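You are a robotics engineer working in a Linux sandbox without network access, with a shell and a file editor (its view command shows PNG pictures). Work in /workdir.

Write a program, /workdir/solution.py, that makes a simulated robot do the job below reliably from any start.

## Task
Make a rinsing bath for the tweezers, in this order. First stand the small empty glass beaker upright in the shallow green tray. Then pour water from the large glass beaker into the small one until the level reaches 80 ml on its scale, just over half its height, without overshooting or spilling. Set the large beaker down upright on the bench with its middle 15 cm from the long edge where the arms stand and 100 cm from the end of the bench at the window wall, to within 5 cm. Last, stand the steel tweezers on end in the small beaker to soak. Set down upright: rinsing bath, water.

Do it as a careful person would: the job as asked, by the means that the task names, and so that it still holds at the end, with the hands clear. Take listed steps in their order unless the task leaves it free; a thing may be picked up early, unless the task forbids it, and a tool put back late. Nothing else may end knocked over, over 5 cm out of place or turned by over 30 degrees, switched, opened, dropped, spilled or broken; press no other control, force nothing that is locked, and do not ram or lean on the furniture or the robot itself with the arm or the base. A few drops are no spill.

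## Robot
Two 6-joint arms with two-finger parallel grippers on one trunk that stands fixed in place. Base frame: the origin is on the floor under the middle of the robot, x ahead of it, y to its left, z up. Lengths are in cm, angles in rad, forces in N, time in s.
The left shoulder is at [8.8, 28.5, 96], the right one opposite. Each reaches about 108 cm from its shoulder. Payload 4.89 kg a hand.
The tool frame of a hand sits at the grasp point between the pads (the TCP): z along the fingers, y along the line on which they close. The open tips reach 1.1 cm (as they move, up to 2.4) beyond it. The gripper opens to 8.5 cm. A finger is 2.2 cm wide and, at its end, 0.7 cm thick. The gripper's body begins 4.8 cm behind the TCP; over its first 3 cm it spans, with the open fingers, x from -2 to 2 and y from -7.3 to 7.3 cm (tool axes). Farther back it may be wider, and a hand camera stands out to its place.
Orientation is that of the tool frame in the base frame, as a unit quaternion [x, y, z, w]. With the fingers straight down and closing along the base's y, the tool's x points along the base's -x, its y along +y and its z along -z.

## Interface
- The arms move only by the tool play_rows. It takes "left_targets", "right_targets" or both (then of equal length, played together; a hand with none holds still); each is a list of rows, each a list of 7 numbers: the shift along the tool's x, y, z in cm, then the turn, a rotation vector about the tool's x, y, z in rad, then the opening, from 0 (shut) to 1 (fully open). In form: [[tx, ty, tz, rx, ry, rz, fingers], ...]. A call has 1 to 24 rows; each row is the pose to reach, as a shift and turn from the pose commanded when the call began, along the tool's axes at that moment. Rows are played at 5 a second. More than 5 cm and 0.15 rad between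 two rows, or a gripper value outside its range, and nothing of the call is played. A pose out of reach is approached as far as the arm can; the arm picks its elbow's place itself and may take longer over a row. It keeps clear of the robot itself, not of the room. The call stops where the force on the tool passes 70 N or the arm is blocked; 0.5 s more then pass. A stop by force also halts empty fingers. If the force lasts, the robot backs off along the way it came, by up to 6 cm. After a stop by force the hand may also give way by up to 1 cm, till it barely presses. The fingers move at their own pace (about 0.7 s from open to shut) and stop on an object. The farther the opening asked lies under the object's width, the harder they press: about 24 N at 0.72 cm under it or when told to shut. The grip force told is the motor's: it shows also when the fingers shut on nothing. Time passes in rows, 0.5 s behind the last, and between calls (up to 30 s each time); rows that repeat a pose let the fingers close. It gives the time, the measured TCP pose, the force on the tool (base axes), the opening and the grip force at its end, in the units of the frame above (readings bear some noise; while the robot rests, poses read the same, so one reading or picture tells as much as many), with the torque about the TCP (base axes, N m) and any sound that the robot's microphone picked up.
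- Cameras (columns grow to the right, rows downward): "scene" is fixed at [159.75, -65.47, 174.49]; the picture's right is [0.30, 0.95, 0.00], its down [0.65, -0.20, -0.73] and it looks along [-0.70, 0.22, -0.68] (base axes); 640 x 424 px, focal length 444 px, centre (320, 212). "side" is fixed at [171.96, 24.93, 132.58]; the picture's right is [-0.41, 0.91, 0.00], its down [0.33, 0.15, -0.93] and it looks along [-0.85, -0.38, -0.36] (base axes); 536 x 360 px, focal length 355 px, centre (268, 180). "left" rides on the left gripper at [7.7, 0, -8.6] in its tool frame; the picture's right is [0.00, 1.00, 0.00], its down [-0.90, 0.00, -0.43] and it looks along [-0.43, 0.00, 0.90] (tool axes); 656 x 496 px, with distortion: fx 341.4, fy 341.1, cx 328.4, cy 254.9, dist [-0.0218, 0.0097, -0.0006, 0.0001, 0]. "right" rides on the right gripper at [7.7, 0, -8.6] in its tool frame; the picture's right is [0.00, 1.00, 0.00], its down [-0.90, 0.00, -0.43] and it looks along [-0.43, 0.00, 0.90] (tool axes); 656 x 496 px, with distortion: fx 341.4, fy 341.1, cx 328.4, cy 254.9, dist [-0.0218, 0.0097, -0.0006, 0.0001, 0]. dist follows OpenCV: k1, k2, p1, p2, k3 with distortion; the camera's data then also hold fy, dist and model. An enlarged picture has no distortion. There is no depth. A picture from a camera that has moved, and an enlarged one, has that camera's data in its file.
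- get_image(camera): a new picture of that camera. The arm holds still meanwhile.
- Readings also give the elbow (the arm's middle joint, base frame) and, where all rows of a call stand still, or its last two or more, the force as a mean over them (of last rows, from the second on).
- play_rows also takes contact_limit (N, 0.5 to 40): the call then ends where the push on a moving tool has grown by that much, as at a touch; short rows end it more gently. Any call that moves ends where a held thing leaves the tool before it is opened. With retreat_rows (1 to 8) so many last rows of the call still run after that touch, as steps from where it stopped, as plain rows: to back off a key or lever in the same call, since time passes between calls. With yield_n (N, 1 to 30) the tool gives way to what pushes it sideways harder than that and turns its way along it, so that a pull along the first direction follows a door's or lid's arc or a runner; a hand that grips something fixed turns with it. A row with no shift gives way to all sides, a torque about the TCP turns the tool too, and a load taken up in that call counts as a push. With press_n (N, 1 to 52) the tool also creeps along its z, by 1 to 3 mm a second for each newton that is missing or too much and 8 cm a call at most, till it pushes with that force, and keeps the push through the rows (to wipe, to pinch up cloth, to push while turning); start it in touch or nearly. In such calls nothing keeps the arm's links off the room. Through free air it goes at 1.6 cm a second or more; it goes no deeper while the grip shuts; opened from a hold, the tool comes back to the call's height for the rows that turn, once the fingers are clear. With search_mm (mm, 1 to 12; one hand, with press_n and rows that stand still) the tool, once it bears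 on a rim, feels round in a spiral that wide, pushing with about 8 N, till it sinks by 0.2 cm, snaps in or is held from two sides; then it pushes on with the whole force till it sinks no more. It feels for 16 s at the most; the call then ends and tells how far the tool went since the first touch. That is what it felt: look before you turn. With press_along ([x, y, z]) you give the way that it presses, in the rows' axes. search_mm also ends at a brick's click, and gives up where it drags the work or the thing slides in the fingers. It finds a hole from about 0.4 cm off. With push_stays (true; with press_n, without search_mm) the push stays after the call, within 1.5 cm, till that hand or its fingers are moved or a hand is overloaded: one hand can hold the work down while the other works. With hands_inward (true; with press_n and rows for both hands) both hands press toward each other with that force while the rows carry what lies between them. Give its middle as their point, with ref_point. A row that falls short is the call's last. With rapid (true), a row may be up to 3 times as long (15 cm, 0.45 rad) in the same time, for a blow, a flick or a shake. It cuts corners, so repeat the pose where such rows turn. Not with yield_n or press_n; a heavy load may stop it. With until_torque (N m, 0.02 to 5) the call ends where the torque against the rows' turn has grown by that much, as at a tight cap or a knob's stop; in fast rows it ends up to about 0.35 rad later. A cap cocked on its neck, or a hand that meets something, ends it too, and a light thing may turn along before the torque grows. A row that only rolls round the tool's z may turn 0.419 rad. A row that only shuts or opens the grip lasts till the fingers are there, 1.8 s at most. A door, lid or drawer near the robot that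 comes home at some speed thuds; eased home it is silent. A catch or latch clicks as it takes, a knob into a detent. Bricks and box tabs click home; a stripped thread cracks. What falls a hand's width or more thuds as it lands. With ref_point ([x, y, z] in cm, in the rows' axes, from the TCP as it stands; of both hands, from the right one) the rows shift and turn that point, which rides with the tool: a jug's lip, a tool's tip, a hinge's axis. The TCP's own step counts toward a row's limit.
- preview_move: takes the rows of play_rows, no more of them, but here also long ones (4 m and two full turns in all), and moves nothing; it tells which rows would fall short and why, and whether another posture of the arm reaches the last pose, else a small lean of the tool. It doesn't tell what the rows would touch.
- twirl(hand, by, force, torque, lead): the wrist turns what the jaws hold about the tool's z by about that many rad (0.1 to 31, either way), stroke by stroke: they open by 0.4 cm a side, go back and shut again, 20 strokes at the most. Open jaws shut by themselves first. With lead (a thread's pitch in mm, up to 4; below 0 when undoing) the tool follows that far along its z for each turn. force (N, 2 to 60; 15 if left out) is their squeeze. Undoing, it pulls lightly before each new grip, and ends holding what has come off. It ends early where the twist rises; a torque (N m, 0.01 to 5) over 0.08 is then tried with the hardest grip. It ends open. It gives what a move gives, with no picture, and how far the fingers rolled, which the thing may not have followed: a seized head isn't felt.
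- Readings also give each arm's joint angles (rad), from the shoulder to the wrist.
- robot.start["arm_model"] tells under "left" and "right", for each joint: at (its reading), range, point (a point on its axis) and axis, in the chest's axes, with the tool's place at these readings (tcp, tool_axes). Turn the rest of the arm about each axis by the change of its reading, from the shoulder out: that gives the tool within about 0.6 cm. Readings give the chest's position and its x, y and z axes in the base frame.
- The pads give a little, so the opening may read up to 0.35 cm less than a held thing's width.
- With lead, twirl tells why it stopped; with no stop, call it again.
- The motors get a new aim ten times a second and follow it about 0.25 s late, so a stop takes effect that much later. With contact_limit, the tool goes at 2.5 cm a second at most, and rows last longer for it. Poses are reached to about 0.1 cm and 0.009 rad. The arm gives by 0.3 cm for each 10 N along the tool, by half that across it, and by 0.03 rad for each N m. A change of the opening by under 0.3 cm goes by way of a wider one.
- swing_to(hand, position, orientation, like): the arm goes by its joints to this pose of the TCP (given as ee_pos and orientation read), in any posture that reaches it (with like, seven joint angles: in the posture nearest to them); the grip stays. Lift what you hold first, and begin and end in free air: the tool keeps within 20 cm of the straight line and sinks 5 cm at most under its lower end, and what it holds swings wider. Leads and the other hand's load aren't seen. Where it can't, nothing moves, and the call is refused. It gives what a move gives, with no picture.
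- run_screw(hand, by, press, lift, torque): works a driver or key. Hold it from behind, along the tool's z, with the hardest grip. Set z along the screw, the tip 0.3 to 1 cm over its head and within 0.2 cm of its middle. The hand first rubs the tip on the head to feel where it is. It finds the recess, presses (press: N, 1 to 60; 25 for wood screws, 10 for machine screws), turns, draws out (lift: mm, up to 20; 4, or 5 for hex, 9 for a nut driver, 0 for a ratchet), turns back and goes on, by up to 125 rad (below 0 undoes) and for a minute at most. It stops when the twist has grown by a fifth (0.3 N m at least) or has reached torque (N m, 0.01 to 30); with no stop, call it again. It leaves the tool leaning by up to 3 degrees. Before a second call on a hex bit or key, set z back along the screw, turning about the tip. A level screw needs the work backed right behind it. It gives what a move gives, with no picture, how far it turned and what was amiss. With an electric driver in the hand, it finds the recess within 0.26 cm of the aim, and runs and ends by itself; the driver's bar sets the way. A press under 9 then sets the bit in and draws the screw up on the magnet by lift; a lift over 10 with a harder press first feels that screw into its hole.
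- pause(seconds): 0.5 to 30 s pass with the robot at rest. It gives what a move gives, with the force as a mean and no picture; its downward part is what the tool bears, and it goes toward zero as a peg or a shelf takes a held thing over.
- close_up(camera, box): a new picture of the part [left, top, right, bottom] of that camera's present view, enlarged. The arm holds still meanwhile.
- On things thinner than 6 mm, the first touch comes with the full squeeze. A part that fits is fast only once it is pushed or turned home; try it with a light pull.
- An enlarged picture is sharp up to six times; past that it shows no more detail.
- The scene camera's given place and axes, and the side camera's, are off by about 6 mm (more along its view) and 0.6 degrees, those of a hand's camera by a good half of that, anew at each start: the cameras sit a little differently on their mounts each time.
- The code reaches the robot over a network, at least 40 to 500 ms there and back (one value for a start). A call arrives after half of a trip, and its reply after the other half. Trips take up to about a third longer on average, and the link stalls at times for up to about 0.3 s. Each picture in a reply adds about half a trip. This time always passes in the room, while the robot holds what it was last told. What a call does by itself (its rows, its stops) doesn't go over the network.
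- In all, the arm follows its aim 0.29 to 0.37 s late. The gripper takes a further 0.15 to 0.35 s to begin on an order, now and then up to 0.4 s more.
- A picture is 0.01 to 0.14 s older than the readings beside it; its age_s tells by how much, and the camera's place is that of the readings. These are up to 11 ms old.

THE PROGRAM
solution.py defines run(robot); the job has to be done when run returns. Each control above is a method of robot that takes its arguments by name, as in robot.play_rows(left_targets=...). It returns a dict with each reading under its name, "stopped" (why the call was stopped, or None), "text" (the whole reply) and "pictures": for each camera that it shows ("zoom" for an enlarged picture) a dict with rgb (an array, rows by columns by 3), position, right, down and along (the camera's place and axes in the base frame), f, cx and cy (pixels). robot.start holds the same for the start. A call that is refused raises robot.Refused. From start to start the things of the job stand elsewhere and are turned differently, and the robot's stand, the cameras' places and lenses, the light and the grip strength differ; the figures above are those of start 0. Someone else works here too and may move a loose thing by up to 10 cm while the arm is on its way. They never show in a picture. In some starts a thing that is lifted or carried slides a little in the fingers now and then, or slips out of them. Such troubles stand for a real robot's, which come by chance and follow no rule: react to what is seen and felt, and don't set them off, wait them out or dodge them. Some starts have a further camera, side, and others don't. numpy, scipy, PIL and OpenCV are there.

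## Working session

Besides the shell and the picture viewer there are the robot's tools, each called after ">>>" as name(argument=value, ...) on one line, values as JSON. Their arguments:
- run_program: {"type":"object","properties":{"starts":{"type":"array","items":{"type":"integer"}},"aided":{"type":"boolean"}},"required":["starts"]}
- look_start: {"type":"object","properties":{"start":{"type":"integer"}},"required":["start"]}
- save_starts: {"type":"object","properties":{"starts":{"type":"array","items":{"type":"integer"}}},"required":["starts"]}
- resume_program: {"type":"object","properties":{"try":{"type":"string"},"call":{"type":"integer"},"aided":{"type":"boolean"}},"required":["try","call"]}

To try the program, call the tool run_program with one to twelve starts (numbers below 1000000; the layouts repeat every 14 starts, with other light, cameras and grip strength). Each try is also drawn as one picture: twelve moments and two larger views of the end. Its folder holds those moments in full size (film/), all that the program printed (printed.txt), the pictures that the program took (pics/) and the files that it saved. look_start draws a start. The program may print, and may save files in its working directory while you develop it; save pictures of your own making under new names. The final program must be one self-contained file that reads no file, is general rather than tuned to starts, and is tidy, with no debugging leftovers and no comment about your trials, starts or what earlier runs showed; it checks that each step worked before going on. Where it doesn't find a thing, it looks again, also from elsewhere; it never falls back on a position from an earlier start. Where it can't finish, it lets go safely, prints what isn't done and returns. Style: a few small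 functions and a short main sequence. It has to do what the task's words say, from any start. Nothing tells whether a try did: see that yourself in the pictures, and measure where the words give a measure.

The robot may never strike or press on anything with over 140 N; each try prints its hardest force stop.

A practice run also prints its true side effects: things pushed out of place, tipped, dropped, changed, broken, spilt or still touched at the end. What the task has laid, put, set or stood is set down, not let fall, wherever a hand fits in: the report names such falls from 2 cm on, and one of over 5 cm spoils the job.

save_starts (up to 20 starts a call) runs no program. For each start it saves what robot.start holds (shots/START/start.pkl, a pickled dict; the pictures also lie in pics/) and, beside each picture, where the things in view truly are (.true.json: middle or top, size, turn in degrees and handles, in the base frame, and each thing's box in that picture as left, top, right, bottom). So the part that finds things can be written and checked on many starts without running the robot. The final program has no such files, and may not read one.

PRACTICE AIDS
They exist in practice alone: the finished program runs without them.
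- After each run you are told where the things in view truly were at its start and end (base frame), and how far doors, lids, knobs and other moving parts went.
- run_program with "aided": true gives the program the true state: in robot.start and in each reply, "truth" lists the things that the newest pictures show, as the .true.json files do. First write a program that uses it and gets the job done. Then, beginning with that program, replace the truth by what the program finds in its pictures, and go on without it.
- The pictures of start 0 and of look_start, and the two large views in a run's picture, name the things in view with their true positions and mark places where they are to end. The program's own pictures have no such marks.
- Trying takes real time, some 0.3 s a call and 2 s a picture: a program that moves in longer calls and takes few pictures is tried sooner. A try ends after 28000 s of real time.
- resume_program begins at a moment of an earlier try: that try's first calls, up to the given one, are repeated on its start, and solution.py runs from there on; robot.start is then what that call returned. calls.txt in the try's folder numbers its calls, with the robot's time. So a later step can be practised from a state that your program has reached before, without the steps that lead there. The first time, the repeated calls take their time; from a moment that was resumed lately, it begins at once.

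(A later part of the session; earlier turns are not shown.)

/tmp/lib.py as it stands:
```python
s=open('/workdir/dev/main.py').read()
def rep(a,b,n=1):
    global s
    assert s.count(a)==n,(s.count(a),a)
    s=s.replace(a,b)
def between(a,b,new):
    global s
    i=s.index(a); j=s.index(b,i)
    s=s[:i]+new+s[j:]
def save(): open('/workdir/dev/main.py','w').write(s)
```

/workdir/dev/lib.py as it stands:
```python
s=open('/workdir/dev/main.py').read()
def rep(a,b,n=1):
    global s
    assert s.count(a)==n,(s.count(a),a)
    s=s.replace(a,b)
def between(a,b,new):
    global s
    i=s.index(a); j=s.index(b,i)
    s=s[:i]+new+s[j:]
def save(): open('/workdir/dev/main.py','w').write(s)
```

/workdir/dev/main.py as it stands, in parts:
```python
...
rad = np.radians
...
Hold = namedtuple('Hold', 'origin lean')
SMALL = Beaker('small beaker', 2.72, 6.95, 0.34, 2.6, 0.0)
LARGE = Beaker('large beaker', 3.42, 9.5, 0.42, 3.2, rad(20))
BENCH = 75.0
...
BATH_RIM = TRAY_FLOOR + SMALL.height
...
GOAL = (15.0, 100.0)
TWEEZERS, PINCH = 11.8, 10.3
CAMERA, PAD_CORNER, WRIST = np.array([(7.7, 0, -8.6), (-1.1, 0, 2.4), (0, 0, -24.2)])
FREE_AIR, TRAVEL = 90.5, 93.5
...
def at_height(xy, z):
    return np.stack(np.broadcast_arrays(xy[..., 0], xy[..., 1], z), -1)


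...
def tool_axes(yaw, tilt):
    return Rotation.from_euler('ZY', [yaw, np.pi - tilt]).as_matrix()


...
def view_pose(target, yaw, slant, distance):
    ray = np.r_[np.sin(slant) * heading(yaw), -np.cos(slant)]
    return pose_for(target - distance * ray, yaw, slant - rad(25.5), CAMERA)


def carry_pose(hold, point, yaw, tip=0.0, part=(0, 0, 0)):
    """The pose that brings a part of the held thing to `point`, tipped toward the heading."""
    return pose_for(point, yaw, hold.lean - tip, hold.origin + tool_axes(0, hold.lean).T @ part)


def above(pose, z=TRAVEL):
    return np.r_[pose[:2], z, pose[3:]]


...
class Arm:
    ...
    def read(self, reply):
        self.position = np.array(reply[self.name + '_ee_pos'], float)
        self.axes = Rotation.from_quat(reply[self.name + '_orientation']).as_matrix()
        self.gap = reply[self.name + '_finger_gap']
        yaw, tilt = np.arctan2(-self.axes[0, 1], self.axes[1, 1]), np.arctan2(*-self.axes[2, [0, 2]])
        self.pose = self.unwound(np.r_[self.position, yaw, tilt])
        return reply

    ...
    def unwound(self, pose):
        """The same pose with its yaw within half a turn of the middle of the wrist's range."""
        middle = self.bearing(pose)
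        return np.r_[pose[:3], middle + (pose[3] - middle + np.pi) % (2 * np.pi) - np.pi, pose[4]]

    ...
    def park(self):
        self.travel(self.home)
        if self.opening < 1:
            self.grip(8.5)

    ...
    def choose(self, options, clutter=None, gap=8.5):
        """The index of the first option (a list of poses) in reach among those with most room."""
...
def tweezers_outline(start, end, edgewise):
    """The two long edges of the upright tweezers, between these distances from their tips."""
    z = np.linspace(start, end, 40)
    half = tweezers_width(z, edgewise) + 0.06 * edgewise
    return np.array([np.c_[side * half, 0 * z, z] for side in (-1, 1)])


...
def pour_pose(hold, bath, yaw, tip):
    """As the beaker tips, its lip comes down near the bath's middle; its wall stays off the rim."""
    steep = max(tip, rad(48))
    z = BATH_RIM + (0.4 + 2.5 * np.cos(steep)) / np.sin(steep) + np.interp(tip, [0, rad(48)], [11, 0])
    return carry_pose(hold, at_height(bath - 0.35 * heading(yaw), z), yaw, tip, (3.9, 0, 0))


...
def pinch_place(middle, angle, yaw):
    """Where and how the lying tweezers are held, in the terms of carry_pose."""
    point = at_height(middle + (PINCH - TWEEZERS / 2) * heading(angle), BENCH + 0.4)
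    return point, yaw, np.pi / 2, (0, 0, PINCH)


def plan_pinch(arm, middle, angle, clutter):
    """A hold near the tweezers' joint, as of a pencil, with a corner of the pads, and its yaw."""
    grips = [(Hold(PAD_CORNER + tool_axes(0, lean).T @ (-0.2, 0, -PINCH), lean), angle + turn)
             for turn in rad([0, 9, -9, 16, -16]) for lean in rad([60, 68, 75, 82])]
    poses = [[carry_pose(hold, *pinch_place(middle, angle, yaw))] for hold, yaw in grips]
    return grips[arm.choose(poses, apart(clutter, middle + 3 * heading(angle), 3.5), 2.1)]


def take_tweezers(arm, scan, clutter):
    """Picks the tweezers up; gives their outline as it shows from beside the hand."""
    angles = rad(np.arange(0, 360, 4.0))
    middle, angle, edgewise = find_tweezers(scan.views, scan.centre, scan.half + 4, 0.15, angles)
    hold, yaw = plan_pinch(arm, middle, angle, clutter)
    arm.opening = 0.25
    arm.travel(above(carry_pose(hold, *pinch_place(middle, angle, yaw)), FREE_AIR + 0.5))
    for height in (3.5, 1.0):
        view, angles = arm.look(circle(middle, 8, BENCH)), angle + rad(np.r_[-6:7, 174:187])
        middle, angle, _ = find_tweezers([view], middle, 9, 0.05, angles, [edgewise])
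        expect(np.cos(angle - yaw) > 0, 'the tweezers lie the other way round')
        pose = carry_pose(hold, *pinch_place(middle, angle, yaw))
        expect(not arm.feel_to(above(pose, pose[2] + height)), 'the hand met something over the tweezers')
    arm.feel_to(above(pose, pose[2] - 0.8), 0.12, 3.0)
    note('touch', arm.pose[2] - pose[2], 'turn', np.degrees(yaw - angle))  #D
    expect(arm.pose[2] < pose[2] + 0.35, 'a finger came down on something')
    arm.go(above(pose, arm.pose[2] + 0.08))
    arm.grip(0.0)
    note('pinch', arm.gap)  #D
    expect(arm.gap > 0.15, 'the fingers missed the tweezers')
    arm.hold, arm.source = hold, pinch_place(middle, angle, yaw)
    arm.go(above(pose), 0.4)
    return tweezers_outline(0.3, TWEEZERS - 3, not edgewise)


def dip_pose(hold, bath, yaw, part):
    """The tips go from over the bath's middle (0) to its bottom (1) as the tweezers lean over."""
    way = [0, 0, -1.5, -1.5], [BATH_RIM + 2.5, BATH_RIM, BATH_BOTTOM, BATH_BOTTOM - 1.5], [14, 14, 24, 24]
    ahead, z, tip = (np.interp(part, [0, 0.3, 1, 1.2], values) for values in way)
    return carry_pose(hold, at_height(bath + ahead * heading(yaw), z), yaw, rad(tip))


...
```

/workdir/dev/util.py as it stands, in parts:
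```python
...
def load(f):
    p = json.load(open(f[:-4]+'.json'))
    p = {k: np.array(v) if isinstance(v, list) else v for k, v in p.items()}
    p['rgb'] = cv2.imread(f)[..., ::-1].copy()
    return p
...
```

View /workdir/v/a.png

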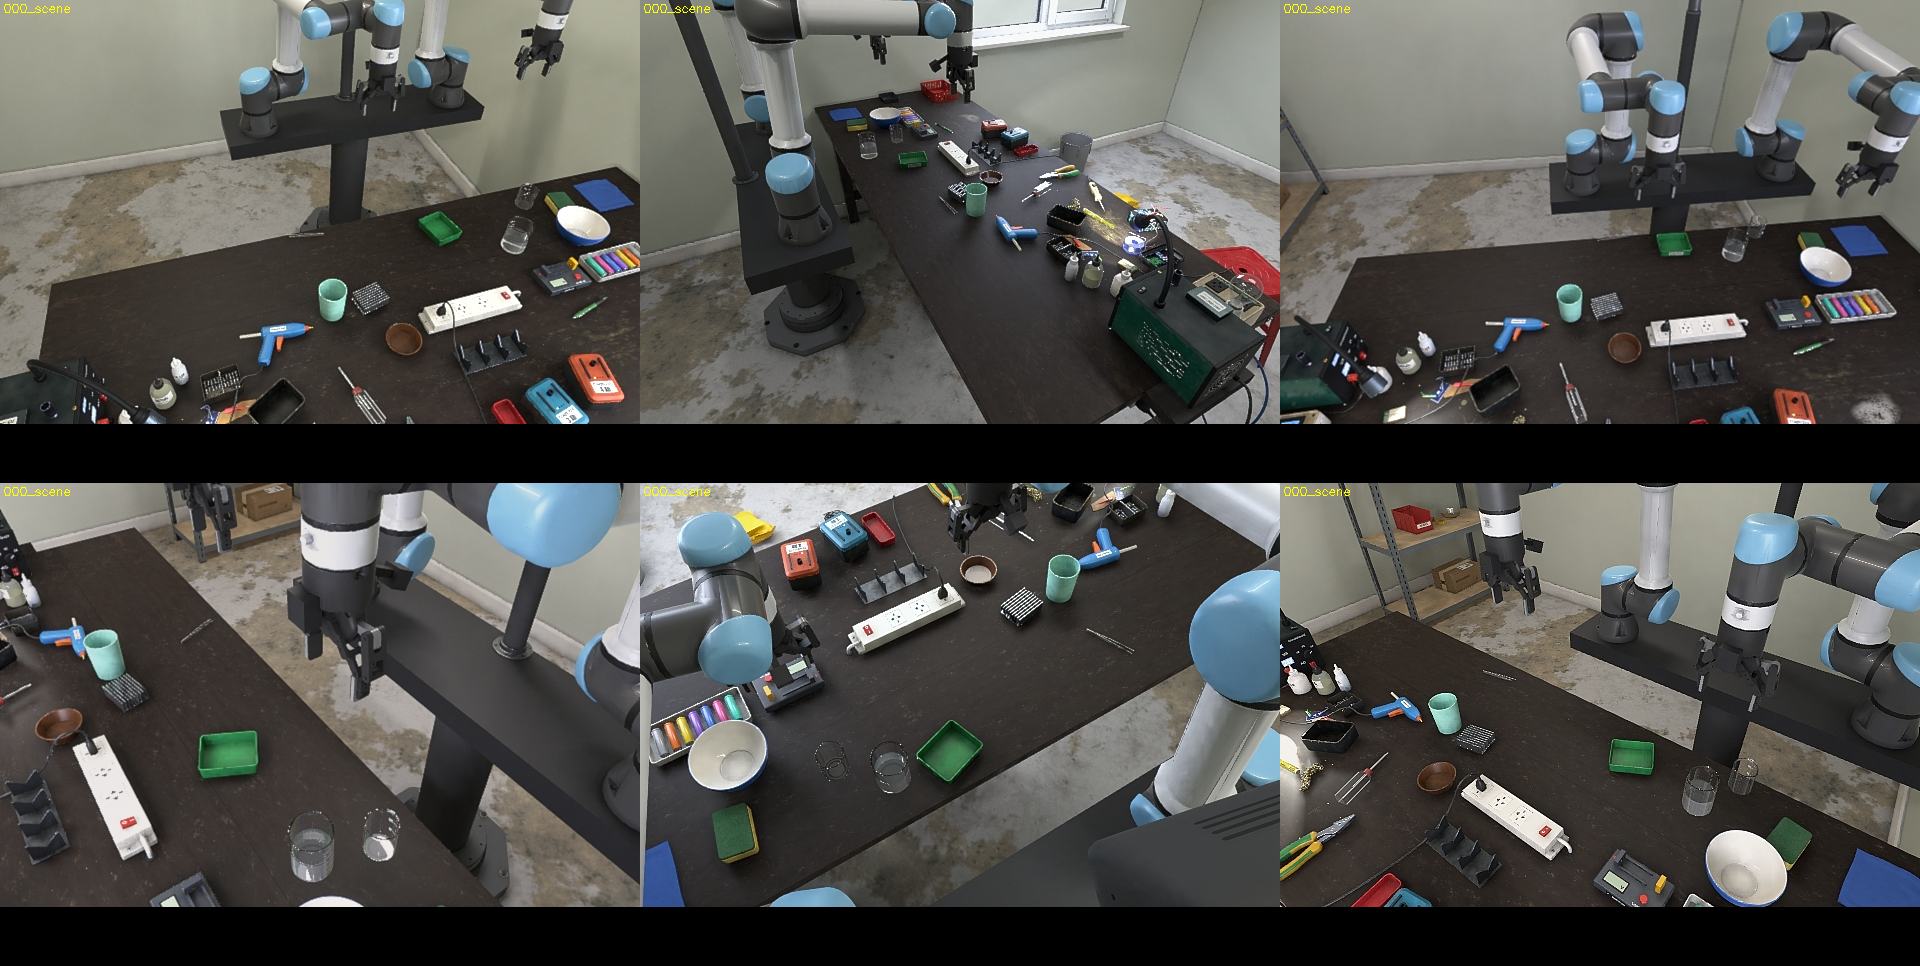

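```bash
cd /workdir; for s in 136 141; do echo == $s; cat runs/022_start$s/printed.txt; done; grep -h "pinch\|touch" runs/020_start*/debug.txt runs/015_start*/debug.txt | grep -v stopped | awk '{$1="";$2="";print}' | paste - - | head -40; head -c 1500 runs/022_start141/calls.txt
```

```text
== 136
Trying to pour water up to 80 ml: the load has slipped out of the left hand.
The level stands at 79 ml.
Trying to stand the tweezers in the bath: the load has slipped out of the right hand.
Trying to stand the tweezers in the bath: the fingers missed the tweezers.
Trying to stand the tweezers in the bath: the load has slipped out of the right hand.
The rinsing bath is made.
== 141
Trying to pour water up to 80 ml: the load has slipped out of the left hand.
The level stands at 78 ml.
Trying to stand the tweezers in the bath: the load has slipped out of the right hand.
The rinsing bath is made.
  touch -0.21 turn -2.0	  pinch 0.36
  touch -0.18 turn 1.0	  pinch 0.79
  touch -0.19 turn 0.0	  pinch 0.83
  touch -0.17 turn 0.0	  pinch 0.37
  touch -0.17 turn 2.0	  pinch 0.39
  touch -0.2 turn -1.0	  pinch 0.35
  touch -0.21 turn 2.0	  pinch 0.35
  touch -0.19 turn 2.0	  pinch 0.38
  touch -0.21 turn 0.0	  pinch 0.37
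  touch -0.2 turn -1.0	  pinch 0.83
  touch -0.21 turn 0.0	  pinch 0.35
  touch -0.2 turn 0.0	  pinch 0.37
  touch -0.21 turn -1.0	  pinch 0.35
  touch -0.21 turn 2.0	  pinch 0.36
  touch -0.18 turn 1.0	  pinch 0.34
  touch -0.2 turn -1.0	  pinch 0.33
  touch -0.19 turn 0.0	  pinch 0.39
  touch -0.2 turn 1.0	  pinch 0.36
  touch -0.2 turn -1.0	  pinch 0.39
  touch -0.21 turn -1.0	  pinch 0.34
  touch -0.21 turn 1.0	  pinch 0.34
  touch -0.2 turn 2.0	  pinch 0.34
  touch -0.2 turn -11.0	  pinch 0.36
1 0.1 s preview_move
2 0.2 s preview_move
3 2.7 s play_rows
4 2.8 s get_image
5 3.0 s preview_move
6 3.0 s preview_move
7 5.6 s play_rows
8 5.7 s get_image
9 5.9 s preview_move
10 6.0 s preview_move
11 8.5 s play_rows
12 8.6 s get_image
13 9.2 s preview_move
14 9.3 s preview_move
15 11.6 s play_rows
16 11.7 s get_image
17 11.8 s preview_move
18 11.9 s preview_move
19 15.3 s play_rows
20 15.4 s get_image
21 15.6 s preview_move
22 18.7 s play_rows
23 18.8 s preview_move
24 18.9 s preview_move
25 22.5 s play_rows
26 22.6 s get_image
27 22.7 s preview_move
28 22.8 s preview_move
29 26.1 s play_rows
30 26.2 s get_image
31 28.8 s preview_move
32 28.9 s preview_move
33 32.2 s play_rows
34 32.3 s get_image
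35 32.5 s preview_move
36 32.5 s preview_move
37 35.9 s play_rows
38 36.0 s get_image
39 38.3 s preview_move
40 38.4 s preview_move
41 40.7 s play_rows
42 40.8 s close_up
43 41.0 s preview_move
44 41.1 s preview_move
45 46.5 s play_rows
46 50.9 s play_rows
47 50.9 s close_up
48 54.0 s play_rows
49 55.8 s play_rows
50 55.9 s get_image
51 58.0 s play_rows
52 61.5 s play_rows
53 61.6 s get_image
54 62.8 s preview_move
55 62.9 s preview_move
56 66.4 s play_rows
57 66.5 s get_image
58 66.8 s get_image
59 67.8 s preview_move
60 73.4 s play_rows
61 74.5 s play_rows
62 76.8 s play_rows
63 76.9 s get_image
64 79.0 s play_rows
65 79.1 s preview_move
66 79.2 s preview_move
67 82.2 s play_rows
68 86.9 s play_rows
69 87.0 s get_image
70 87.3 s preview_move
71 87.4 s preview_move
72 89.6 s play_
```

```bash
cd /workdir; grep -n "slipped\|has slid" runs/*/debug.txt | grep -v "^runs/01[34]\|^runs/02[3-6]" | head -40; echo; grep -n "SLID" runs/01[1256]*/debug.txt runs/020*/debug.txt | grep "left" | cut -c1-170 | head -40
```

```text
runs/010_start19/debug.txt:242:272  491.6 SETBACK the large beaker has slid in the fingers
runs/012_start29/debug.txt:141:165  226.3 SETBACK the load has slipped out of the right hand
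runs/012_start32/debug.txt:142:166  237.6 SETBACK the load has slipped out of the right hand
runs/012_start32/debug.txt:167:206  284.7 SETBACK the load has slipped out of the right hand
runs/012_start39/debug.txt:143:169  280.1 SETBACK the load has slipped out of the right hand
runs/012_start39/debug.txt:170:208  339.0 SETBACK the load has slipped out of the right hand
runs/012_start40/debug.txt:141:167  228.2 SETBACK the load has slipped out of the right hand
runs/015_start104/debug.txt:34: 56   68.7 SETBACK the small beaker has slid in the fingers
runs/015_start106/debug.txt:49: 79   98.5 SETBACK the small beaker has slid in the fingers
runs/016_start113/debug.txt:34: 54   63.3 SETBACK the load has slipped out of the left hand
runs/016_start113/debug.txt:130:197  290.5 SETBACK the load has slipped out of the right hand
runs/016_start113/debug.txt:151:233  351.0 SETBACK the load has slipped out of the right hand
runs/016_start114/debug.txt:61: 95  158.4 SETBACK the load has slipped out of the left hand
runs/020_start126/debug.txt:160:239  316.5 SETBACK the load has slipped out of the right hand
runs/020_start126/debug.txt:188:281  369.2 SETBACK the load has slipped out of the right hand
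runs/020_start131/debug.txt:61: 96  121.8 SETBACK the load has slipped out of the left hand
runs/020_start132/debug.txt:34: 53   69.2 SETBACK the small beaker has slid in the fingers
runs/020_start132/debug.txt:165:245  365.8 SETBACK the load has slipped out of the right hand

runs/011_start17/debug.txt:116:136  198.0 hold left [ 0.15  0.   -0.55] -0.57 0.83 unmoved 0.62 SLID gap 6.76
runs/012_start29/debug.txt:81:106  133.1 hold left [ 0.5  -0.05 -0.3 ] -2.58 0.8 unmoved 0.65 SLID gap 6.95
runs/012_start32/debug.txt:83:108  143.6 hold left [ 0.3   0.15 -0.4 ] 0.0 0.83 unmoved 0.76 SLID gap 6.9
runs/012_start33/debug.txt:129:149  208.6 hold left [ 0.8  0.1 -0.2] 3.44 0.79 unmoved 0.71 SLID gap 7.04
runs/012_start39/debug.txt:124:144  233.0 hold left [ 0.1  -0.05 -0.45] -1.15 0.82 unmoved 0.75 SLID gap 6.76
runs/015_start101/debug.txt:82:133  162.1 hold left [ 0.7  0.  -0.7] 3.15 0.74 unmoved 0.68 SLID gap 6.95
runs/015_start104/debug.txt:33: 56   68.7 hold left [ 0.05  0.1  -1.75] 0.0 0.58 unmoved 0.39 SLID gap 5.61
runs/015_start106/debug.txt:48: 79   98.5 hold left [ 0.05  0.   -2.8 ] 0.0 0.68 unmoved 0.38 SLID gap 5.58
runs/016_start114/debug.txt:90:146  238.9 hold left [ 0.05  0.   -0.5 ] -0.57 0.81 unmoved 0.74 SLID gap 6.97
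runs/016_start115/debug.txt:96:140  197.8 hold left [ 0.05  0.   -0.8 ] -4.3 0.78 unmoved 0.58 SLID gap 6.77
runs/016_start124/debug.txt:111:166  226.2 hold left [ 0.2   0.   -0.85] -2.29 0.81 unmoved 0.6 SLID gap 6.76
runs/020_start129/debug.txt:96:138  200.4 hold left [ 0.05  0.15 -0.45] -2.29 0.8 unmoved 0.68 SLID gap 6.72
runs/020_start132/debug.txt:33: 53   69.2 hold left [ 0.2   0.   -2.55] 0.57 0.62 unmoved 0.35 SLID gap 5.58
```

```bash
cd /workdir
python3 - <<'E'
import json,glob,numpy as np
for s in range(14):
    T={}
    for f in glob.glob(f'shots/{s}/pics/*.true.json'):
        j=json.load(open(f))
        items=j if isinstance(j,list) else j.get('things', j.get('truth', j))
        for t in items:
            T.setdefault(t['name'],t)
    def g(n):
        t=T.get(n)
        if not t: return '      -       '
        p=t.get('centre',t.get('top')); return '%5.1f %5.1f %4.0f'%(p[0],p[1],t.get('yaw',0))
    print(s, 'strip',g('bench back strip'),'| tray',g('good cell tray'),'| L',g('water beaker'),'| S',g('small rinsing beaker'),'| tw',g('steel tweezers'))
print(sorted(T))
E
cat dev/mkresume.py; cat dev/m.py
```

```text
0 strip  76.0 -50.0   90 | tray  75.4   1.9 -168 | L  87.8  20.9  -86 | S  72.1  36.2 -121 | tw  65.0 -39.6   77
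1 strip  41.0 -60.0   90 | tray  53.1  -8.6  -14 | L  39.0   6.1  114 | S  54.2  14.4  -70 | tw  52.1 -43.3   96
2 strip  46.0 -60.0   90 | tray  40.9 -12.2   87 | L  47.2   7.6  166 | S  37.8  19.7  115 | tw       -       
3 strip  51.0 -60.0   90 | tray  59.0 -10.9  -27 | L  58.4  16.9 -162 | S  47.4  20.8  -84 | tw  46.2 -53.4   25
4 strip  46.0 -60.0   90 | tray  40.8  -6.1  108 | L  42.1   6.1    7 | S  50.0  15.2  177 | tw  46.6 -51.6   27
5 strip  51.0 -65.0   90 | tray  50.4  -7.5  -62 | L  52.7  12.1    2 | S  42.1  18.4 -105 | tw  45.5 -61.4  -77
6 strip  46.0 -65.0   90 | tray  37.7 -14.5   18 | L  46.1  13.2   90 | S  35.8  21.2  -97 | tw  38.3 -51.9   29
7 strip  41.0 -60.0   90 | tray  51.3  -5.8  133 | L  53.4  13.9   70 | S  35.0  21.5   55 | tw       -       
8 strip  46.0 -60.0   90 | tray  41.6  -1.4  -57 | L  54.8  17.8   74 | S  39.7  25.3   29 | tw  39.7 -43.6  -61
9 strip  41.0 -55.0   90 | tray  32.8  -7.0  122 | L  44.4   9.0  179 | S  49.1  18.7  147 | tw  34.6 -25.6  -83
10 strip  51.0 -60.0   90 | tray  43.8  -4.7   34 | L  46.9  10.8 -148 | S  43.1  23.5   45 | tw  61.9 -35.3  101
11 strip  41.0 -60.0   90 | tray  41.2  -6.5   54 | L  36.0  10.3  131 | S  32.1  19.6   -1 | tw  41.3 -54.9  -72
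12 strip  51.0 -60.0   90 | tray  48.5  -4.3   43 | L  62.5  13.4  -51 | S  53.2  23.6    5 | tw  49.4 -41.6   27
13 strip  46.0 -65.0   90 | tray  42.7 -12.7  -73 | L  43.0   8.9   82 | S  43.1  19.9  -11 | tw  43.8 -38.7  162
['bench back strip', 'blue sponge bowl', 'cell tester', 'good cell tray', 'lithium cell', 'load test key', 'sliding cell contact', 'small rinsing beaker', 'sponge', 'steel tweezers', 'untested cell tray', 'water beaker']
"""mkresume.py run:call ... -> solution.py that resumes in the tweezers step"""
import sys,pickle,re,numpy as np,os
states={}
for a in sys.argv[1:]:
    run,n=a.split(':'); n=int(n); L=open(f'/workdir/runs/{run}/debug.txt').read().split('\n'); P=pickle.load(open(f'/workdir/runs/{run}/pics.pkl','rb'))
    def last(pat): return [[float(x) for x in re.findall(r'-?\d+\.?\d*',l.split(pat)[1])] for l in L if pat in l and ' T ' not in l and int(l.split()[0])<=n][-1]
    t=[float(l.split()[1]) for l in L if l.strip() and l.split()[0].isdigit() and int(l.split()[0])<=n][-1]
    states[t]=dict(mounts={k:v['mount'].tolist() for k,v in P[-1]['arms'].items()},bench=last(' bench '),bath=last('measure small beaker')[:2],large=last('measure large beaker')[:2])
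src=open('/workdir/dev/main.py').read()+'''
_STATES=%r
def run(robot):
    st=_STATES[min(_STATES,key=lambda t:abs(t-robot.start['time']))]
    robot.start=dict(robot.start); robot.start['pictures']={k:robot.get_image(camera=k)['pictures'][k] for k in ('left','right')}
    left, right = arms = Arm(robot, 'left'), Arm(robot, 'right')
    left.other, right.other = right, left
    for a in arms: a.mount=np.array(st['mounts'][a.name]); a.opening=min(a.gap/8.5,1)
    b=Bench.__new__(Bench); b.corner=np.array(st['bench'][:2]); b.inward=np.array(st['bench'][2:]); b.along=np.array([b.inward[1],-b.inward[0]])
    job=SimpleNamespace(bench=b,bath=np.array(st['bath']),large=np.array(st['large']))
    withdraw(robot,arms)
    print(carry_out(robot,arms,job,*STEPS[-1]))
    withdraw(robot,arms)
'''%states+open('/workdir/dev/harness.py').read()
open('/workdir/solution.py','w').write(src); print(states)
import sys, pickle, glob, re
exec(open('/workdir/dev/main.py').read())
def note(*a):
    with np.printoptions(precision=2, suppress=True, linewidth=200):
        if VERBOSE: print(*[round(float(x), 2) if isinstance(x, (float, np.floating)) else x for x in a], end=' | ')
VERBOSE = True
```

```bash
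cd /workdir; cp dev/main.py dev/main_022.py; python3 - <<'E'
exec(open('/workdir/dev/lib.py').read())
rep("TWEEZERS, PINCH = 11.8, 10.3","TWEEZERS, PINCH = 11.8, 9.6")
rep('''def plan_pinch(arm, middle, angle, clutter):
    """A hold near the tweezers' joint, as of a pencil, with a corner of the pads, and its yaw."""
    grips = [(Hold(PAD_CORNER + tool_axes(0, lean).T @ (-0.2, 0, -PINCH), lean), angle + turn)
             for turn in rad([0, 9, -9, 16, -16]) for lean in rad([60, 68, 75, 82])]
''','''def plan_pinch(arm, middle, angle, edgewise, clutter):
    """A hold near the joint, as of a pencil, and its yaw; flat tweezers need the pads' whole ends."""
    leans = rad([60, 68, 75, 82] if edgewise else [85, 80, 70])
    grips = [(Hold(PAD_CORNER + tool_axes(0, lean).T @ (-0.2, 0, -PINCH), lean), angle + turn)
             for turn in rad([0, 9, -9, 16, -16]) for lean in leans]
''')
rep("plan_pinch(arm, middle, angle, clutter)","plan_pinch(arm, middle, angle, edgewise, clutter)")
rep("tweezers_outline(0.3, TWEEZERS - 3, not edgewise)","tweezers_outline(0.3, PINCH - 1.5, not edgewise)")
save()
E
cat > dev/reach.py <<'E'
def run(robot):
    import time
    rng=np.random.default_rng(int(np.array(robot.start['pictures']['left']['rgb'],float).sum())%100000)
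    left, right = arms = Arm(robot, 'left'), Arm(robot, 'right')
    left.other, right.other = right, left
    for a in arms: a.park()
    log=open('reach.txt','w',buffering=1)
    def can(arm,options,other=None):
        keep=arm.other.pose
        if other is not None: arm.other.pose=arm.other.unwound(other)
        try: return arm.choose(options)
        except Setback: return None
        finally: arm.other.pose=keep
    def view(arm,target,yaws,slant,dist,other=None):
        poses=[view_pose(target,y,slant,dist) for y in yaws]
        i=can(arm,[[p] for p in poses],other)
        return i,(None if i is None else poses[i])
    U=rng.uniform
    for n in range(30):
        edge=rng.choice([28,28,33,38,48,63]); sy=-50 if edge==63 else rng.choice([-55,-60,-65])
        bath=np.array([edge+U(4,28),sy+U(45,62)]); L=np.array([edge+U(4,28),sy+U(62,82)]); S=np.array([edge+U(3,28),sy+U(70,90)]); T=np.array([edge+U(1,27),sy+U(0,32)])
        aL,aS,aT=U(-np.pi,np.pi,3); r={}
        for kind,xy,sp,turns in ((SMALL,S,aS,[0, 180, 25, -25, 155, -155, 50, -50, 130, -130]),(LARGE,L,aL,[0, 6, -6, 12, -12])):
            r['look'+kind.name[0]]=view(left,at_height(xy,BENCH+kind.height),rad([-65,-30,60,-110,110]),rad(8),21)[0]
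            hold = Hold(tool_axes(0, kind.lean).T @ (0, 0, kind.depth), kind.lean)
            r['grasp'+kind.name[0]]=can(left,[[carry_pose(hold, at_height(xy, BENCH + kind.height), yaw)] for yaw in sp+rad(turns)])
        aside=carry_pose(hold,at_height(bath + (4, 20), TRAVEL + LARGE.depth),rad(90))
        r['aside']=can(left,[[aside]])
        r['watch'],watch=view(right,at_height(bath, BATH_RIM - 2.5), rad([15, 0, -15, 30, -30]), rad(63), 26,aside)
        r['pour']=can(left,[[pour_pose(hold, bath, yaw, tip) for tip in rad([0,48,80])] for yaw in rad([90, 75, 105, 60])],watch)
        for edgewise in (True,False):
            leans = rad([60, 68, 75, 82] if edgewise else [85, 80, 70])
            grips = [(Hold(PAD_CORNER + tool_axes(0, lean).T @ (-0.2, 0, -PINCH), lean), aT + turn) for turn in rad([0, 9, -9, 16, -16]) for lean in leans]
            i=r['pinch%d'%edgewise]=can(right,[[carry_pose(h, *pinch_place(T, aT, yaw))] for h, yaw in grips])
            h=grips[i or 0][0]; yaws=rad([45, 30, 60, 15, 0, -15, 75, 90, -30, 110, 130])
            j=r['dip%d'%edgewise]=can(right,[[dip_pose(h, bath, yaw, part) for part in (0, 1)] for yaw in yaws])
            yaw=yaws[j or 0]; st=dip_pose(h,bath,yaw,0)
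            g=right.gap; right.gap=0.4
            r['see%d'%edgewise]=view(left,at_height(bath, BATH_RIM + 3), yaw + rad([-90, -110, -70, -130, 90, 110]), rad(63), 30,above(st,st[2]+3))[0]
            right.gap=g
        print(repr(dict(edge=int(edge),bath=bath.round(1).tolist(),L=[*L.round(1).tolist(),round(float(np.degrees(aL)))],S=[*S.round(1).tolist(),round(float(np.degrees(aS)))],T=[*T.round(1).tolist(),round(float(np.degrees(aT)))],r={k:(None if v is None else int(v)) for k,v in r.items()})),file=log)
E
(grep -v '#D$' dev/main.py; cat dev/reach.py) > solution.py
```

```text
(no output)
```

>>> run_program(starts=[1,2,3,4,5,6])

```text
start 1: the program ran to its end; ended at 160 s after 549 calls; force stops 0; side effects: none; picture: runs/027_start1/film.png
truly, at the start (base frame, cm): small rinsing beaker middle [54.2, 14.4, 78.5], turned -70.0 degrees; good cell tray top [53.1, -8.6, 75.2], turned -14.0 degrees; water beaker middle [39.0, 6.1, 79.7], turned 114.0 degrees; bench back strip top [41.0, -60.0, 75.0], turned 90.0 degrees; steel tweezers middle [52.1, -43.3, 75.4], turned 96.0 degrees; blue sponge bowl middle [55.2, 32.0, 78.4], turned 90.0 degrees; sliding cell contact middle [66.2, 20.3, 78.5], slid to 0.0 (shut 0.0, open 1.5); mint pen cup middle [59.5, -50.5, 79.6], turned 90.0 degrees; aluminium heat sink middle [59.5, -39.5, 76.4], turned 102.0 degrees; iron plug middle [70.5, -24.5, 79.6], turned 90.0 degrees; load test key middle [70.2, 19.0, 77.8], slid to -0.0 (shut 0.0, open 0.3); tweezers leg middle [52.5, -42.0, 75.4], turned to -0.0 degrees (shut 0.0, open 5.0); cell tester middle [68.2, 15.8, 77.1], turned 90.0 degrees; lithium cell middle [68.0, 28.2, 76.3], turned -180.0 degrees; brown scrap bowl middle [74.0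, -36.5, 76.4], turned 90.0 degrees; lithium cell middle [68.0, 30.8, 76.3], turned -180.0 degrees
truly, at the end (base frame, cm): small rinsing beaker middle [54.2, 14.4, 78.5], turned -70.0 degrees; good cell tray top [53.1, -8.6, 75.2], turned -14.0 degrees; water beaker middle [39.0, 6.1, 79.7], turned 114.0 degrees; bench back strip top [41.0, -60.0, 75.0], turned 90.0 degrees; steel tweezers middle [52.1, -43.3, 75.4], turned 96.0 degrees; mint pen cup middle [59.5, -50.5, 79.6], turned 90.0 degrees; blue sponge bowl middle [55.2, 32.0, 78.4], turned 90.0 degrees; sponge middle [42.0, 37.0, 76.6]; glue gun middle [65.8, -66.6, 76.3], turned 82.0 degrees; glue gun trigger middle [65.6, -66.2, 76.3], turned to -0.0 degrees (shut 0.0, open 20.0); lithium cell middle [68.0, 43.8, 76.3], turned -180.0 degrees; lithium cell middle [68.0, 41.2, 76.3], turned -180.0 degrees; lithium cell middle [68.0, 38.6, 76.3], turned -180.0 degrees; bench rag middle [40.6, 56.3, 75.3], its own corners [[47.6, 48.8, 75.3], [47.9, 62.8, 75.3], [34.1, 63.6, 75.5], [33.7, 49.6, 75.3]], 100% lying open; lithium cell middle [68.0, 36.0, 76.3], turned -180.0 degrees; untested cell tray middle [68.0, 36.0, 76.1], turned 90.0 degrees
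truly, parts that move: sliding cell contact slides from 0 (shut) to 15 (open) mm: 0 at the start, 0 to 0 on the way, 0 at the end; load test key slides from 0 (shut) to 3 (open) mm: -0 at the start, -0 to -0 on the way, -0 at the end; tweezers leg turns from 0 (shut) to 5 (open) degrees: -0 at the start, -0 to -0 on the way, -0 at the end; glue gun trigger turns from 0 (shut) to 20 (open) degrees: -0 at the start, -0 to -0 on the way, -0 at the end

start 2: the program ran to its end; ended at 100 s after 612 calls; force stops 0; side effects: none; picture: runs/027_start2/film.png
truly, at the start (base frame, cm): small rinsing beaker middle [37.8, 19.7, 78.5], turned 115.0 degrees; good cell tray top [40.9, -12.2, 75.2], turned 87.0 degrees; water beaker middle [47.2, 7.6, 79.7], turned 166.0 degrees; bench back strip top [46.0, -60.0, 75.0], turned 90.0 degrees; blue sponge bowl middle [60.2, 32.0, 78.4], turned 90.0 degrees; sliding cell contact middle [71.2, 20.3, 78.5], slid to 0.0 (shut 0.0, open 1.5); sponge middle [47.0, 37.0, 76.6]; lithium cell middle [73.0, 30.8, 76.3], turned 180.0 degrees; lithium cell middle [73.0, 28.2, 76.3], turned 180.0 degrees; lithium cell middle [73.0, 33.4, 76.3], turned 180.0 degrees; lithium cell middle [73.0, 36.0, 76.3], turned -180.0 degrees; lithium cell middle [73.0, 38.6, 76.3], turned -180.0 degrees; untested cell tray middle [73.0, 36.0, 76.1], turned 90.0 degrees; load test key middle [75.2, 19.0, 77.8], slid to -0.0 (shut 0.0, open 0.3); iron plug middle [75.5, -24.5, 79.6], turned 90.0 degrees; lithium cell middle [73.0, 41.2, 76.3], turned 180.0 degrees
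truly, at the end (base frame, cm): small rinsing beaker middle [37.8, 19.7, 78.5], turned 115.0 degrees; good cell tray top [40.9, -12.2, 75.2], turned 87.0 degrees; water beaker middle [47.2, 7.6, 79.7], turned 166.0 degrees; bench back strip top [46.0, -60.0, 75.0], turned 90.0 degrees; sponge middle [47.0, 37.0, 76.6]; mint pen cup middle [64.5, -50.5, 79.6], turned 90.0 degrees; blue sponge bowl middle [60.2, 32.0, 78.4], turned 90.0 degrees; bench rag middle [45.7, 56.3, 75.3], its own corners [[52.6, 48.8, 75.3], [53.0, 62.8, 75.3], [39.1, 63.5, 75.5], [38.7, 49.6, 75.3]], 100% lying open; glue gun middle [70.7, -66.7, 76.3], turned 82.0 degrees; glue gun trigger middle [70.6, -66.2, 76.3], turned to -0.0 degrees (shut 0.0, open 20.0); lithium cell middle [73.0, 43.8, 76.3], turned -180.0 degrees; lithium cell middle [73.0, 41.2, 76.3], turned 180.0 degrees; lithium cell middle [73.0, 38.6, 76.3], turned -180.0 degrees; lithium cell middle [73.0, 36.0, 76.3], turned -180.0 degrees; untested cell tray middle [73.0, 36.0, 76.1], turned 90.0 degrees; lithium cell middle [73.0, 33.4, 76.3], turned 180.0 degrees
truly, parts that move: sliding cell contact slides from 0 (shut) to 15 (open) mm: 0 at the start, 0 to 0 on the way, 0 at the end; load test key slides from 0 (shut) to 3 (open) mm: -0 at the start, -0 to -0 on the way, -0 at the end; tweezers leg turns from 0 (shut) to 5 (open) degrees: -0 at the start, -0 to -0 on the way, -0 at the end; glue gun trigger turns from 0 (shut) to 20 (open) degrees: -0 at the start, -0 to -0 on the way, -0 at the end

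start 3: the program ran to its end; ended at 48 s after 505 calls; force stops 0; side effects: none; picture: runs/027_start3/film.png
truly, at the start (base frame, cm): small rinsing beaker middle [47.4, 20.8, 78.5], turned -84.0 degrees; good cell tray top [59.0, -10.9, 75.2], turned -27.0 degrees; water beaker middle [58.4, 16.9, 79.7], turned -162.0 degrees; bench back strip top [51.0, -60.0, 75.0], turned 90.0 degrees; steel tweezers middle [46.2, -53.4, 75.4], turned 25.0 degrees; blue sponge bowl middle [65.2, 32.0, 78.4], turned 90.0 degrees; sliding cell contact middle [76.2, 20.3, 78.5], slid to 0.0 (shut 0.0, open 1.5); good cell tray middle [59.0, -10.9, 76.3], turned -27.0 degrees; sponge middle [52.0, 37.0, 76.6]; load test key middle [80.2, 19.0, 77.8], slid to -0.0 (shut 0.0, open 0.3); cell tester middle [78.2, 15.7, 77.1], turned 90.0 degrees
truly, at the end (base frame, cm): small rinsing beaker middle [47.4, 20.8, 78.5], turned -84.0 degrees; good cell tray top [59.0, -10.9, 75.2], turned -27.0 degrees; water beaker middle [58.4, 16.9, 79.7], turned -162.0 degrees; bench back strip top [51.0, -60.0, 75.0], turned 90.0 degrees; steel tweezers middle [46.2, -53.4, 75.4], turned 25.0 degrees; sponge middle [52.0, 37.0, 76.6]; tweezers leg middle [47.6, -53.3, 75.4], turned to -0.0 degrees (shut 0.0, open 5.0); bench rag middle [50.7, 56.3, 75.3], its own corners [[57.6, 48.8, 75.3], [58.0, 62.8, 75.3], [44.1, 63.5, 75.5], [43.7, 49.6, 75.3]], 100% lying open; blue sponge bowl middle [65.2, 32.0, 78.4], turned 90.0 degrees; mint pen cup middle [69.5, -50.5, 79.6], turned 90.0 degrees; glue gun middle [75.7, -66.7, 76.3], turned 82.0 degrees; glue gun trigger middle [75.6, -66.2, 76.3], turned to -0.0 degrees (shut 0.0, open 20.0); lithium cell middle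 [78.0, 43.8, 76.3], turned -180.0 degrees; lithium cell middle [78.0, 41.2, 76.3], turned 180.0 degrees; lithium cell middle [78.0, 38.6, 76.3], turned -180.0 degrees; lithium cell middle [78.0, 36.0, 76.3], turned -180.0 degrees
truly, parts that move: sliding cell contact slides from 0 (shut) to 15 (open) mm: 0 at the start, 0 to 0 on the way, 0 at the end; load test key slides from 0 (shut) to 3 (open) mm: -0 at the start, -0 to -0 on the way, -0 at the end; tweezers leg turns from 0 (shut) to 5 (open) degrees: -0 at the start, -0 to -0 on the way, -0 at the end; glue gun trigger turns from 0 (shut) to 20 (open) degrees: -0 at the start, -0 to -0 on the way, -0 at the end

start 4: the program ran to its end; ended at 82 s after 646 calls; force stops 0; side effects: none; picture: runs/027_start4/film.png
truly, at the start (base frame, cm): small rinsing beaker middle [50.0, 15.2, 78.5], turned 177.0 degrees; good cell tray top [40.8, -6.1, 75.2], turned 108.0 degrees; water beaker middle [42.1, 6.1, 79.7], turned 7.0 degrees; bench back strip top [46.0, -60.0, 75.0], turned 90.0 degrees; steel tweezers middle [46.6, -51.6, 75.4], turned 27.0 degrees; iron plug middle [75.5, -24.5, 79.6], turned 90.0 degrees; blue sponge bowl middle [60.2, 32.0, 78.4], turned 90.0 degrees; sliding cell contact middle [71.2, 20.3, 78.5], slid to 0.0 (shut 0.0, open 1.5); aluminium heat sink middle [64.5, -39.5, 76.4], turned 102.0 degrees; load test key middle [75.2, 19.0, 77.8], slid to -0.0 (shut 0.0, open 0.3); cell tester middle [73.2, 15.7, 77.1], turned 90.0 degrees; sponge middle [47.0, 37.0, 76.6]; lithium cell middle [73.0, 28.2, 76.3], turned 180.0 degrees; lithium cell middle [73.0, 30.8, 76.3], turned 180.0 degrees; mint pen cup middle [64.5, -50.5, 79.6], turned 90.0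 degrees; brown scrap bowl middle [79.0, -36.5, 76.4], turned 90.0 degrees
truly, at the end (base frame, cm): small rinsing beaker middle [50.0, 15.2, 78.5], turned 177.0 degrees; good cell tray top [40.8, -6.1, 75.2], turned 108.0 degrees; water beaker middle [42.1, 6.1, 79.7], turned 7.0 degrees; bench back strip top [46.0, -60.0, 75.0], turned 90.0 degrees; steel tweezers middle [46.6, -51.6, 75.4], turned 27.0 degrees; sponge middle [47.0, 37.0, 76.6]; mint pen cup middle [64.5, -50.5, 79.6], turned 90.0 degrees; blue sponge bowl middle [60.2, 32.0, 78.4], turned 90.0 degrees; tweezers leg middle [47.9, -51.5, 75.4], turned to -0.0 degrees (shut 0.0, open 5.0); bench rag middle [45.7, 56.3, 75.3], its own corners [[52.6, 48.8, 75.3], [53.0, 62.8, 75.3], [39.1, 63.5, 75.5], [38.7, 49.6, 75.3]], 100% lying open; glue gun middle [70.7, -66.7, 76.3], turned 82.0 degrees; glue gun trigger middle [70.6, -66.2, 76.3], turned to -0.0 degrees (shut 0.0, open 20.0); lithium cell middle [73.0, 43.8, 76.3], turned -180.0 degrees; lithium cell middle [73.0, 41.2, 76.3], turned 180.0 degrees; lithium cell middle [73.0, 38.6, 76.3], turned -180.0 degrees; lithium cell middle [73.0, 36.0, 76.3], turned -180.0 degrees
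truly, parts that move: sliding cell contact slides from 0 (shut) to 15 (open) mm: 0 at the start, 0 to 0 on the way, 0 at the end; load test key slides from 0 (shut) to 3 (open) mm: -0 at the start, -0 to -0 on the way, -0 at the end; power strip switch turns from -12 (shut) to 12 (open) degrees: 12 at the start, 12 to 12 on the way, 12 at the end; tweezers leg turns from 0 (shut) to 5 (open) degrees: -0 at the start, -0 to -0 on the way, -0 at the end; glue gun trigger turns from 0 (shut) to 20 (open) degrees: -0 at the start, -0 to -0 on the way, -0 at the end

start 5: the program ran to its end; ended at 69 s after 592 calls; force stops 0; side effects: none; picture: runs/027_start5/film.png
truly, at the start (base frame, cm): small rinsing beaker middle [42.1, 18.4, 78.5], turned -105.0 degrees; good cell tray top [50.4, -7.5, 75.2], turned -62.0 degrees; water beaker middle [52.7, 12.1, 79.7], turned 2.0 degrees; bench back strip top [51.0, -65.0, 75.0], turned 90.0 degrees; steel tweezers middle [45.5, -61.4, 75.4], turned -77.0 degrees; blue sponge bowl middle [65.2, 27.0, 78.4], turned 90.0 degrees; sliding cell contact middle [76.2, 15.3, 78.5], slid to 0.0 (shut 0.0, open 1.5); sponge middle [52.0, 32.0, 76.6]; good cell tray middle [50.4, -7.5, 76.3], turned -62.0 degrees; load test key middle [80.2, 14.0, 77.8], slid to -0.0 (shut 0.0, open 0.3); cell tester middle [78.2, 10.8, 77.1], turned 90.0 degrees; aluminium heat sink middle [69.5, -44.5, 76.4], turned 102.0 degrees; iron plug middle [80.5, -29.5, 79.6], turned 90.0 degrees; lithium cell middle [78.0, 23.2, 76.3], turned -180.0 degrees; lithium cell middle [78.0, 25.8, 76.3], turned -180.0 degrees; mint pen cup middle [69.5, -55.5, 79.6], turned 90.0 degrees
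truly, at the end (base frame, cm): small rinsing beaker middle [42.1, 18.4, 78.5], turned -105.0 degrees; good cell tray top [50.4, -7.5, 75.2], turned -62.0 degrees; water beaker middle [52.7, 12.1, 79.7], turned 2.0 degrees; bench back strip top [51.0, -65.0, 75.0], turned 90.0 degrees; steel tweezers middle [45.5, -61.4, 75.4], turned -77.0 degrees; tweezers leg middle [45.3, -62.7, 75.4], turned to -0.0 degrees (shut 0.0, open 5.0); bench rag middle [50.6, 51.3, 75.3], its own corners [[57.6, 43.8, 75.3], [57.9, 57.8, 75.3], [44.1, 58.6, 75.5], [43.7, 44.6, 75.3]], 100% lying open; sponge middle [52.0, 32.0, 76.6]; mint pen cup middle [69.5, -55.5, 79.6], turned 90.0 degrees; blue sponge bowl middle [65.2, 27.0, 78.4], turned 90.0 degrees; glue gun middle [75.8, -71.6, 76.3], turned 82.0 degrees; aluminium heat sink middle [69.5, -44.5, 76.4], turned 102.0 degrees; glue gun trigger middle [75.6, -71.2, 76.3], turned to -0.0 degrees (shut 0.0, open 20.0); lithium cell middle [78.0, 38.8, 76.3], turned -180.0 degrees; lithium cell middle [78.0, 36.2, 76.3], turned -180.0 degrees; lithium cell middle [78.0, 33.6, 76.3], turned -180.0 degrees
truly, parts that move: sliding cell contact slides from 0 (shut) to 15 (open) mm: 0 at the start, 0 to 0 on the way, 0 at the end; load test key slides from 0 (shut) to 3 (open) mm: -0 at the start, -0 to -0 on the way, -0 at the end; tweezers leg turns from 0 (shut) to 5 (open) degrees: -0 at the start, -0 to -0 on the way, -0 at the end; glue gun trigger turns from 0 (shut) to 20 (open) degrees: -0 at the start, -0 to -0 on the way, -0 at the end

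start 6: the program ran to its end; ended at 255 s after 596 calls; force stops 0; side effects: none; picture: runs/027_start6/film.png
truly, at the start (base frame, cm): small rinsing beaker middle [35.8, 21.2, 78.5], turned -97.0 degrees; good cell tray top [37.7, -14.5, 75.2], turned 18.0 degrees; water beaker middle [46.1, 13.2, 79.7], turned 90.0 degrees; bench back strip top [46.0, -65.0, 75.0], turned 90.0 degrees; steel tweezers middle [38.3, -51.9, 75.4], turned 29.0 degrees; blue sponge bowl middle [60.2, 27.0, 78.4], turned 90.0 degrees; sponge middle [47.0, 32.0, 76.6]; sliding cell contact middle [71.2, 15.3, 78.5], slid to 0.0 (shut 0.0, open 1.5); iron plug middle [75.5, -29.5, 79.6], turned 90.0 degrees; lithium cell middle [73.0, 23.2, 76.3], turned -180.0 degrees; load test key middle [75.2, 14.0, 77.8], slid to -0.0 (shut 0.0, open 0.3); aluminium heat sink middle [64.5, -44.5, 76.4], turned 102.0 degrees; lithium cell middle [73.0, 25.8, 76.3], turned -180.0 degrees; lithium cell middle [73.0, 28.4, 76.3], turned -180.0 degrees; cell tester middle [73.2, 10.8, 77.1], turned 90.0 degrees; lithium cell middle [73.0, 31.0, 76.3], turned -180.0 degrees
truly, at the end (base frame, cm): small rinsing beaker middle [35.8, 21.2, 78.5], turned -97.0 degrees; good cell tray top [37.7, -14.5, 75.2], turned 18.0 degrees; water beaker middle [46.1, 13.2, 79.7], turned 90.0 degrees; bench back strip top [46.0, -65.0, 75.0], turned 90.0 degrees; steel tweezers middle [38.3, -51.9, 75.4], turned 29.0 degrees; mint pen cup middle [64.5, -55.5, 79.6], turned 90.0 degrees; bench rag middle [45.6, 51.3, 75.3], its own corners [[52.6, 43.8, 75.3], [52.9, 57.8, 75.3], [39.1, 58.6, 75.5], [38.7, 44.6, 75.3]], 100% lying open; sponge middle [47.0, 32.0, 76.6]; blue sponge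 bowl middle [60.2, 27.0, 78.4], turned 90.0 degrees; tweezers leg middle [39.6, -51.8, 75.4], turned to -0.0 degrees (shut 0.0, open 5.0); glue gun middle [70.8, -71.6, 76.3], turned 82.0 degrees; glue gun trigger middle [70.6, -71.2, 76.3], turned to -0.0 degrees (shut 0.0, open 20.0); aluminium heat sink middle [64.5, -44.5, 76.4], turned 102.0 degrees; lithium cell middle [73.0, 38.8, 76.3], turned -180.0 degrees; lithium cell middle [73.0, 36.2, 76.3], turned -180.0 degrees; lithium cell middle [73.0, 33.6, 76.3], turned -180.0 degrees
truly, parts that move: sliding cell contact slides from 0 (shut) to 15 (open) mm: 0 at the start, 0 to 0 on the way, 0 at the end; load test key slides from 0 (shut) to 3 (open) mm: -0 at the start, -0 to -0 on the way, -0 at the end; tweezers leg turns from 0 (shut) to 5 (open) degrees: -0 at the start, -0 to -0 on the way, -0 at the end; glue gun trigger turns from 0 (shut) to 20 (open) degrees: -0 at the start, -0 to -0 on the way, -0 at the end
```

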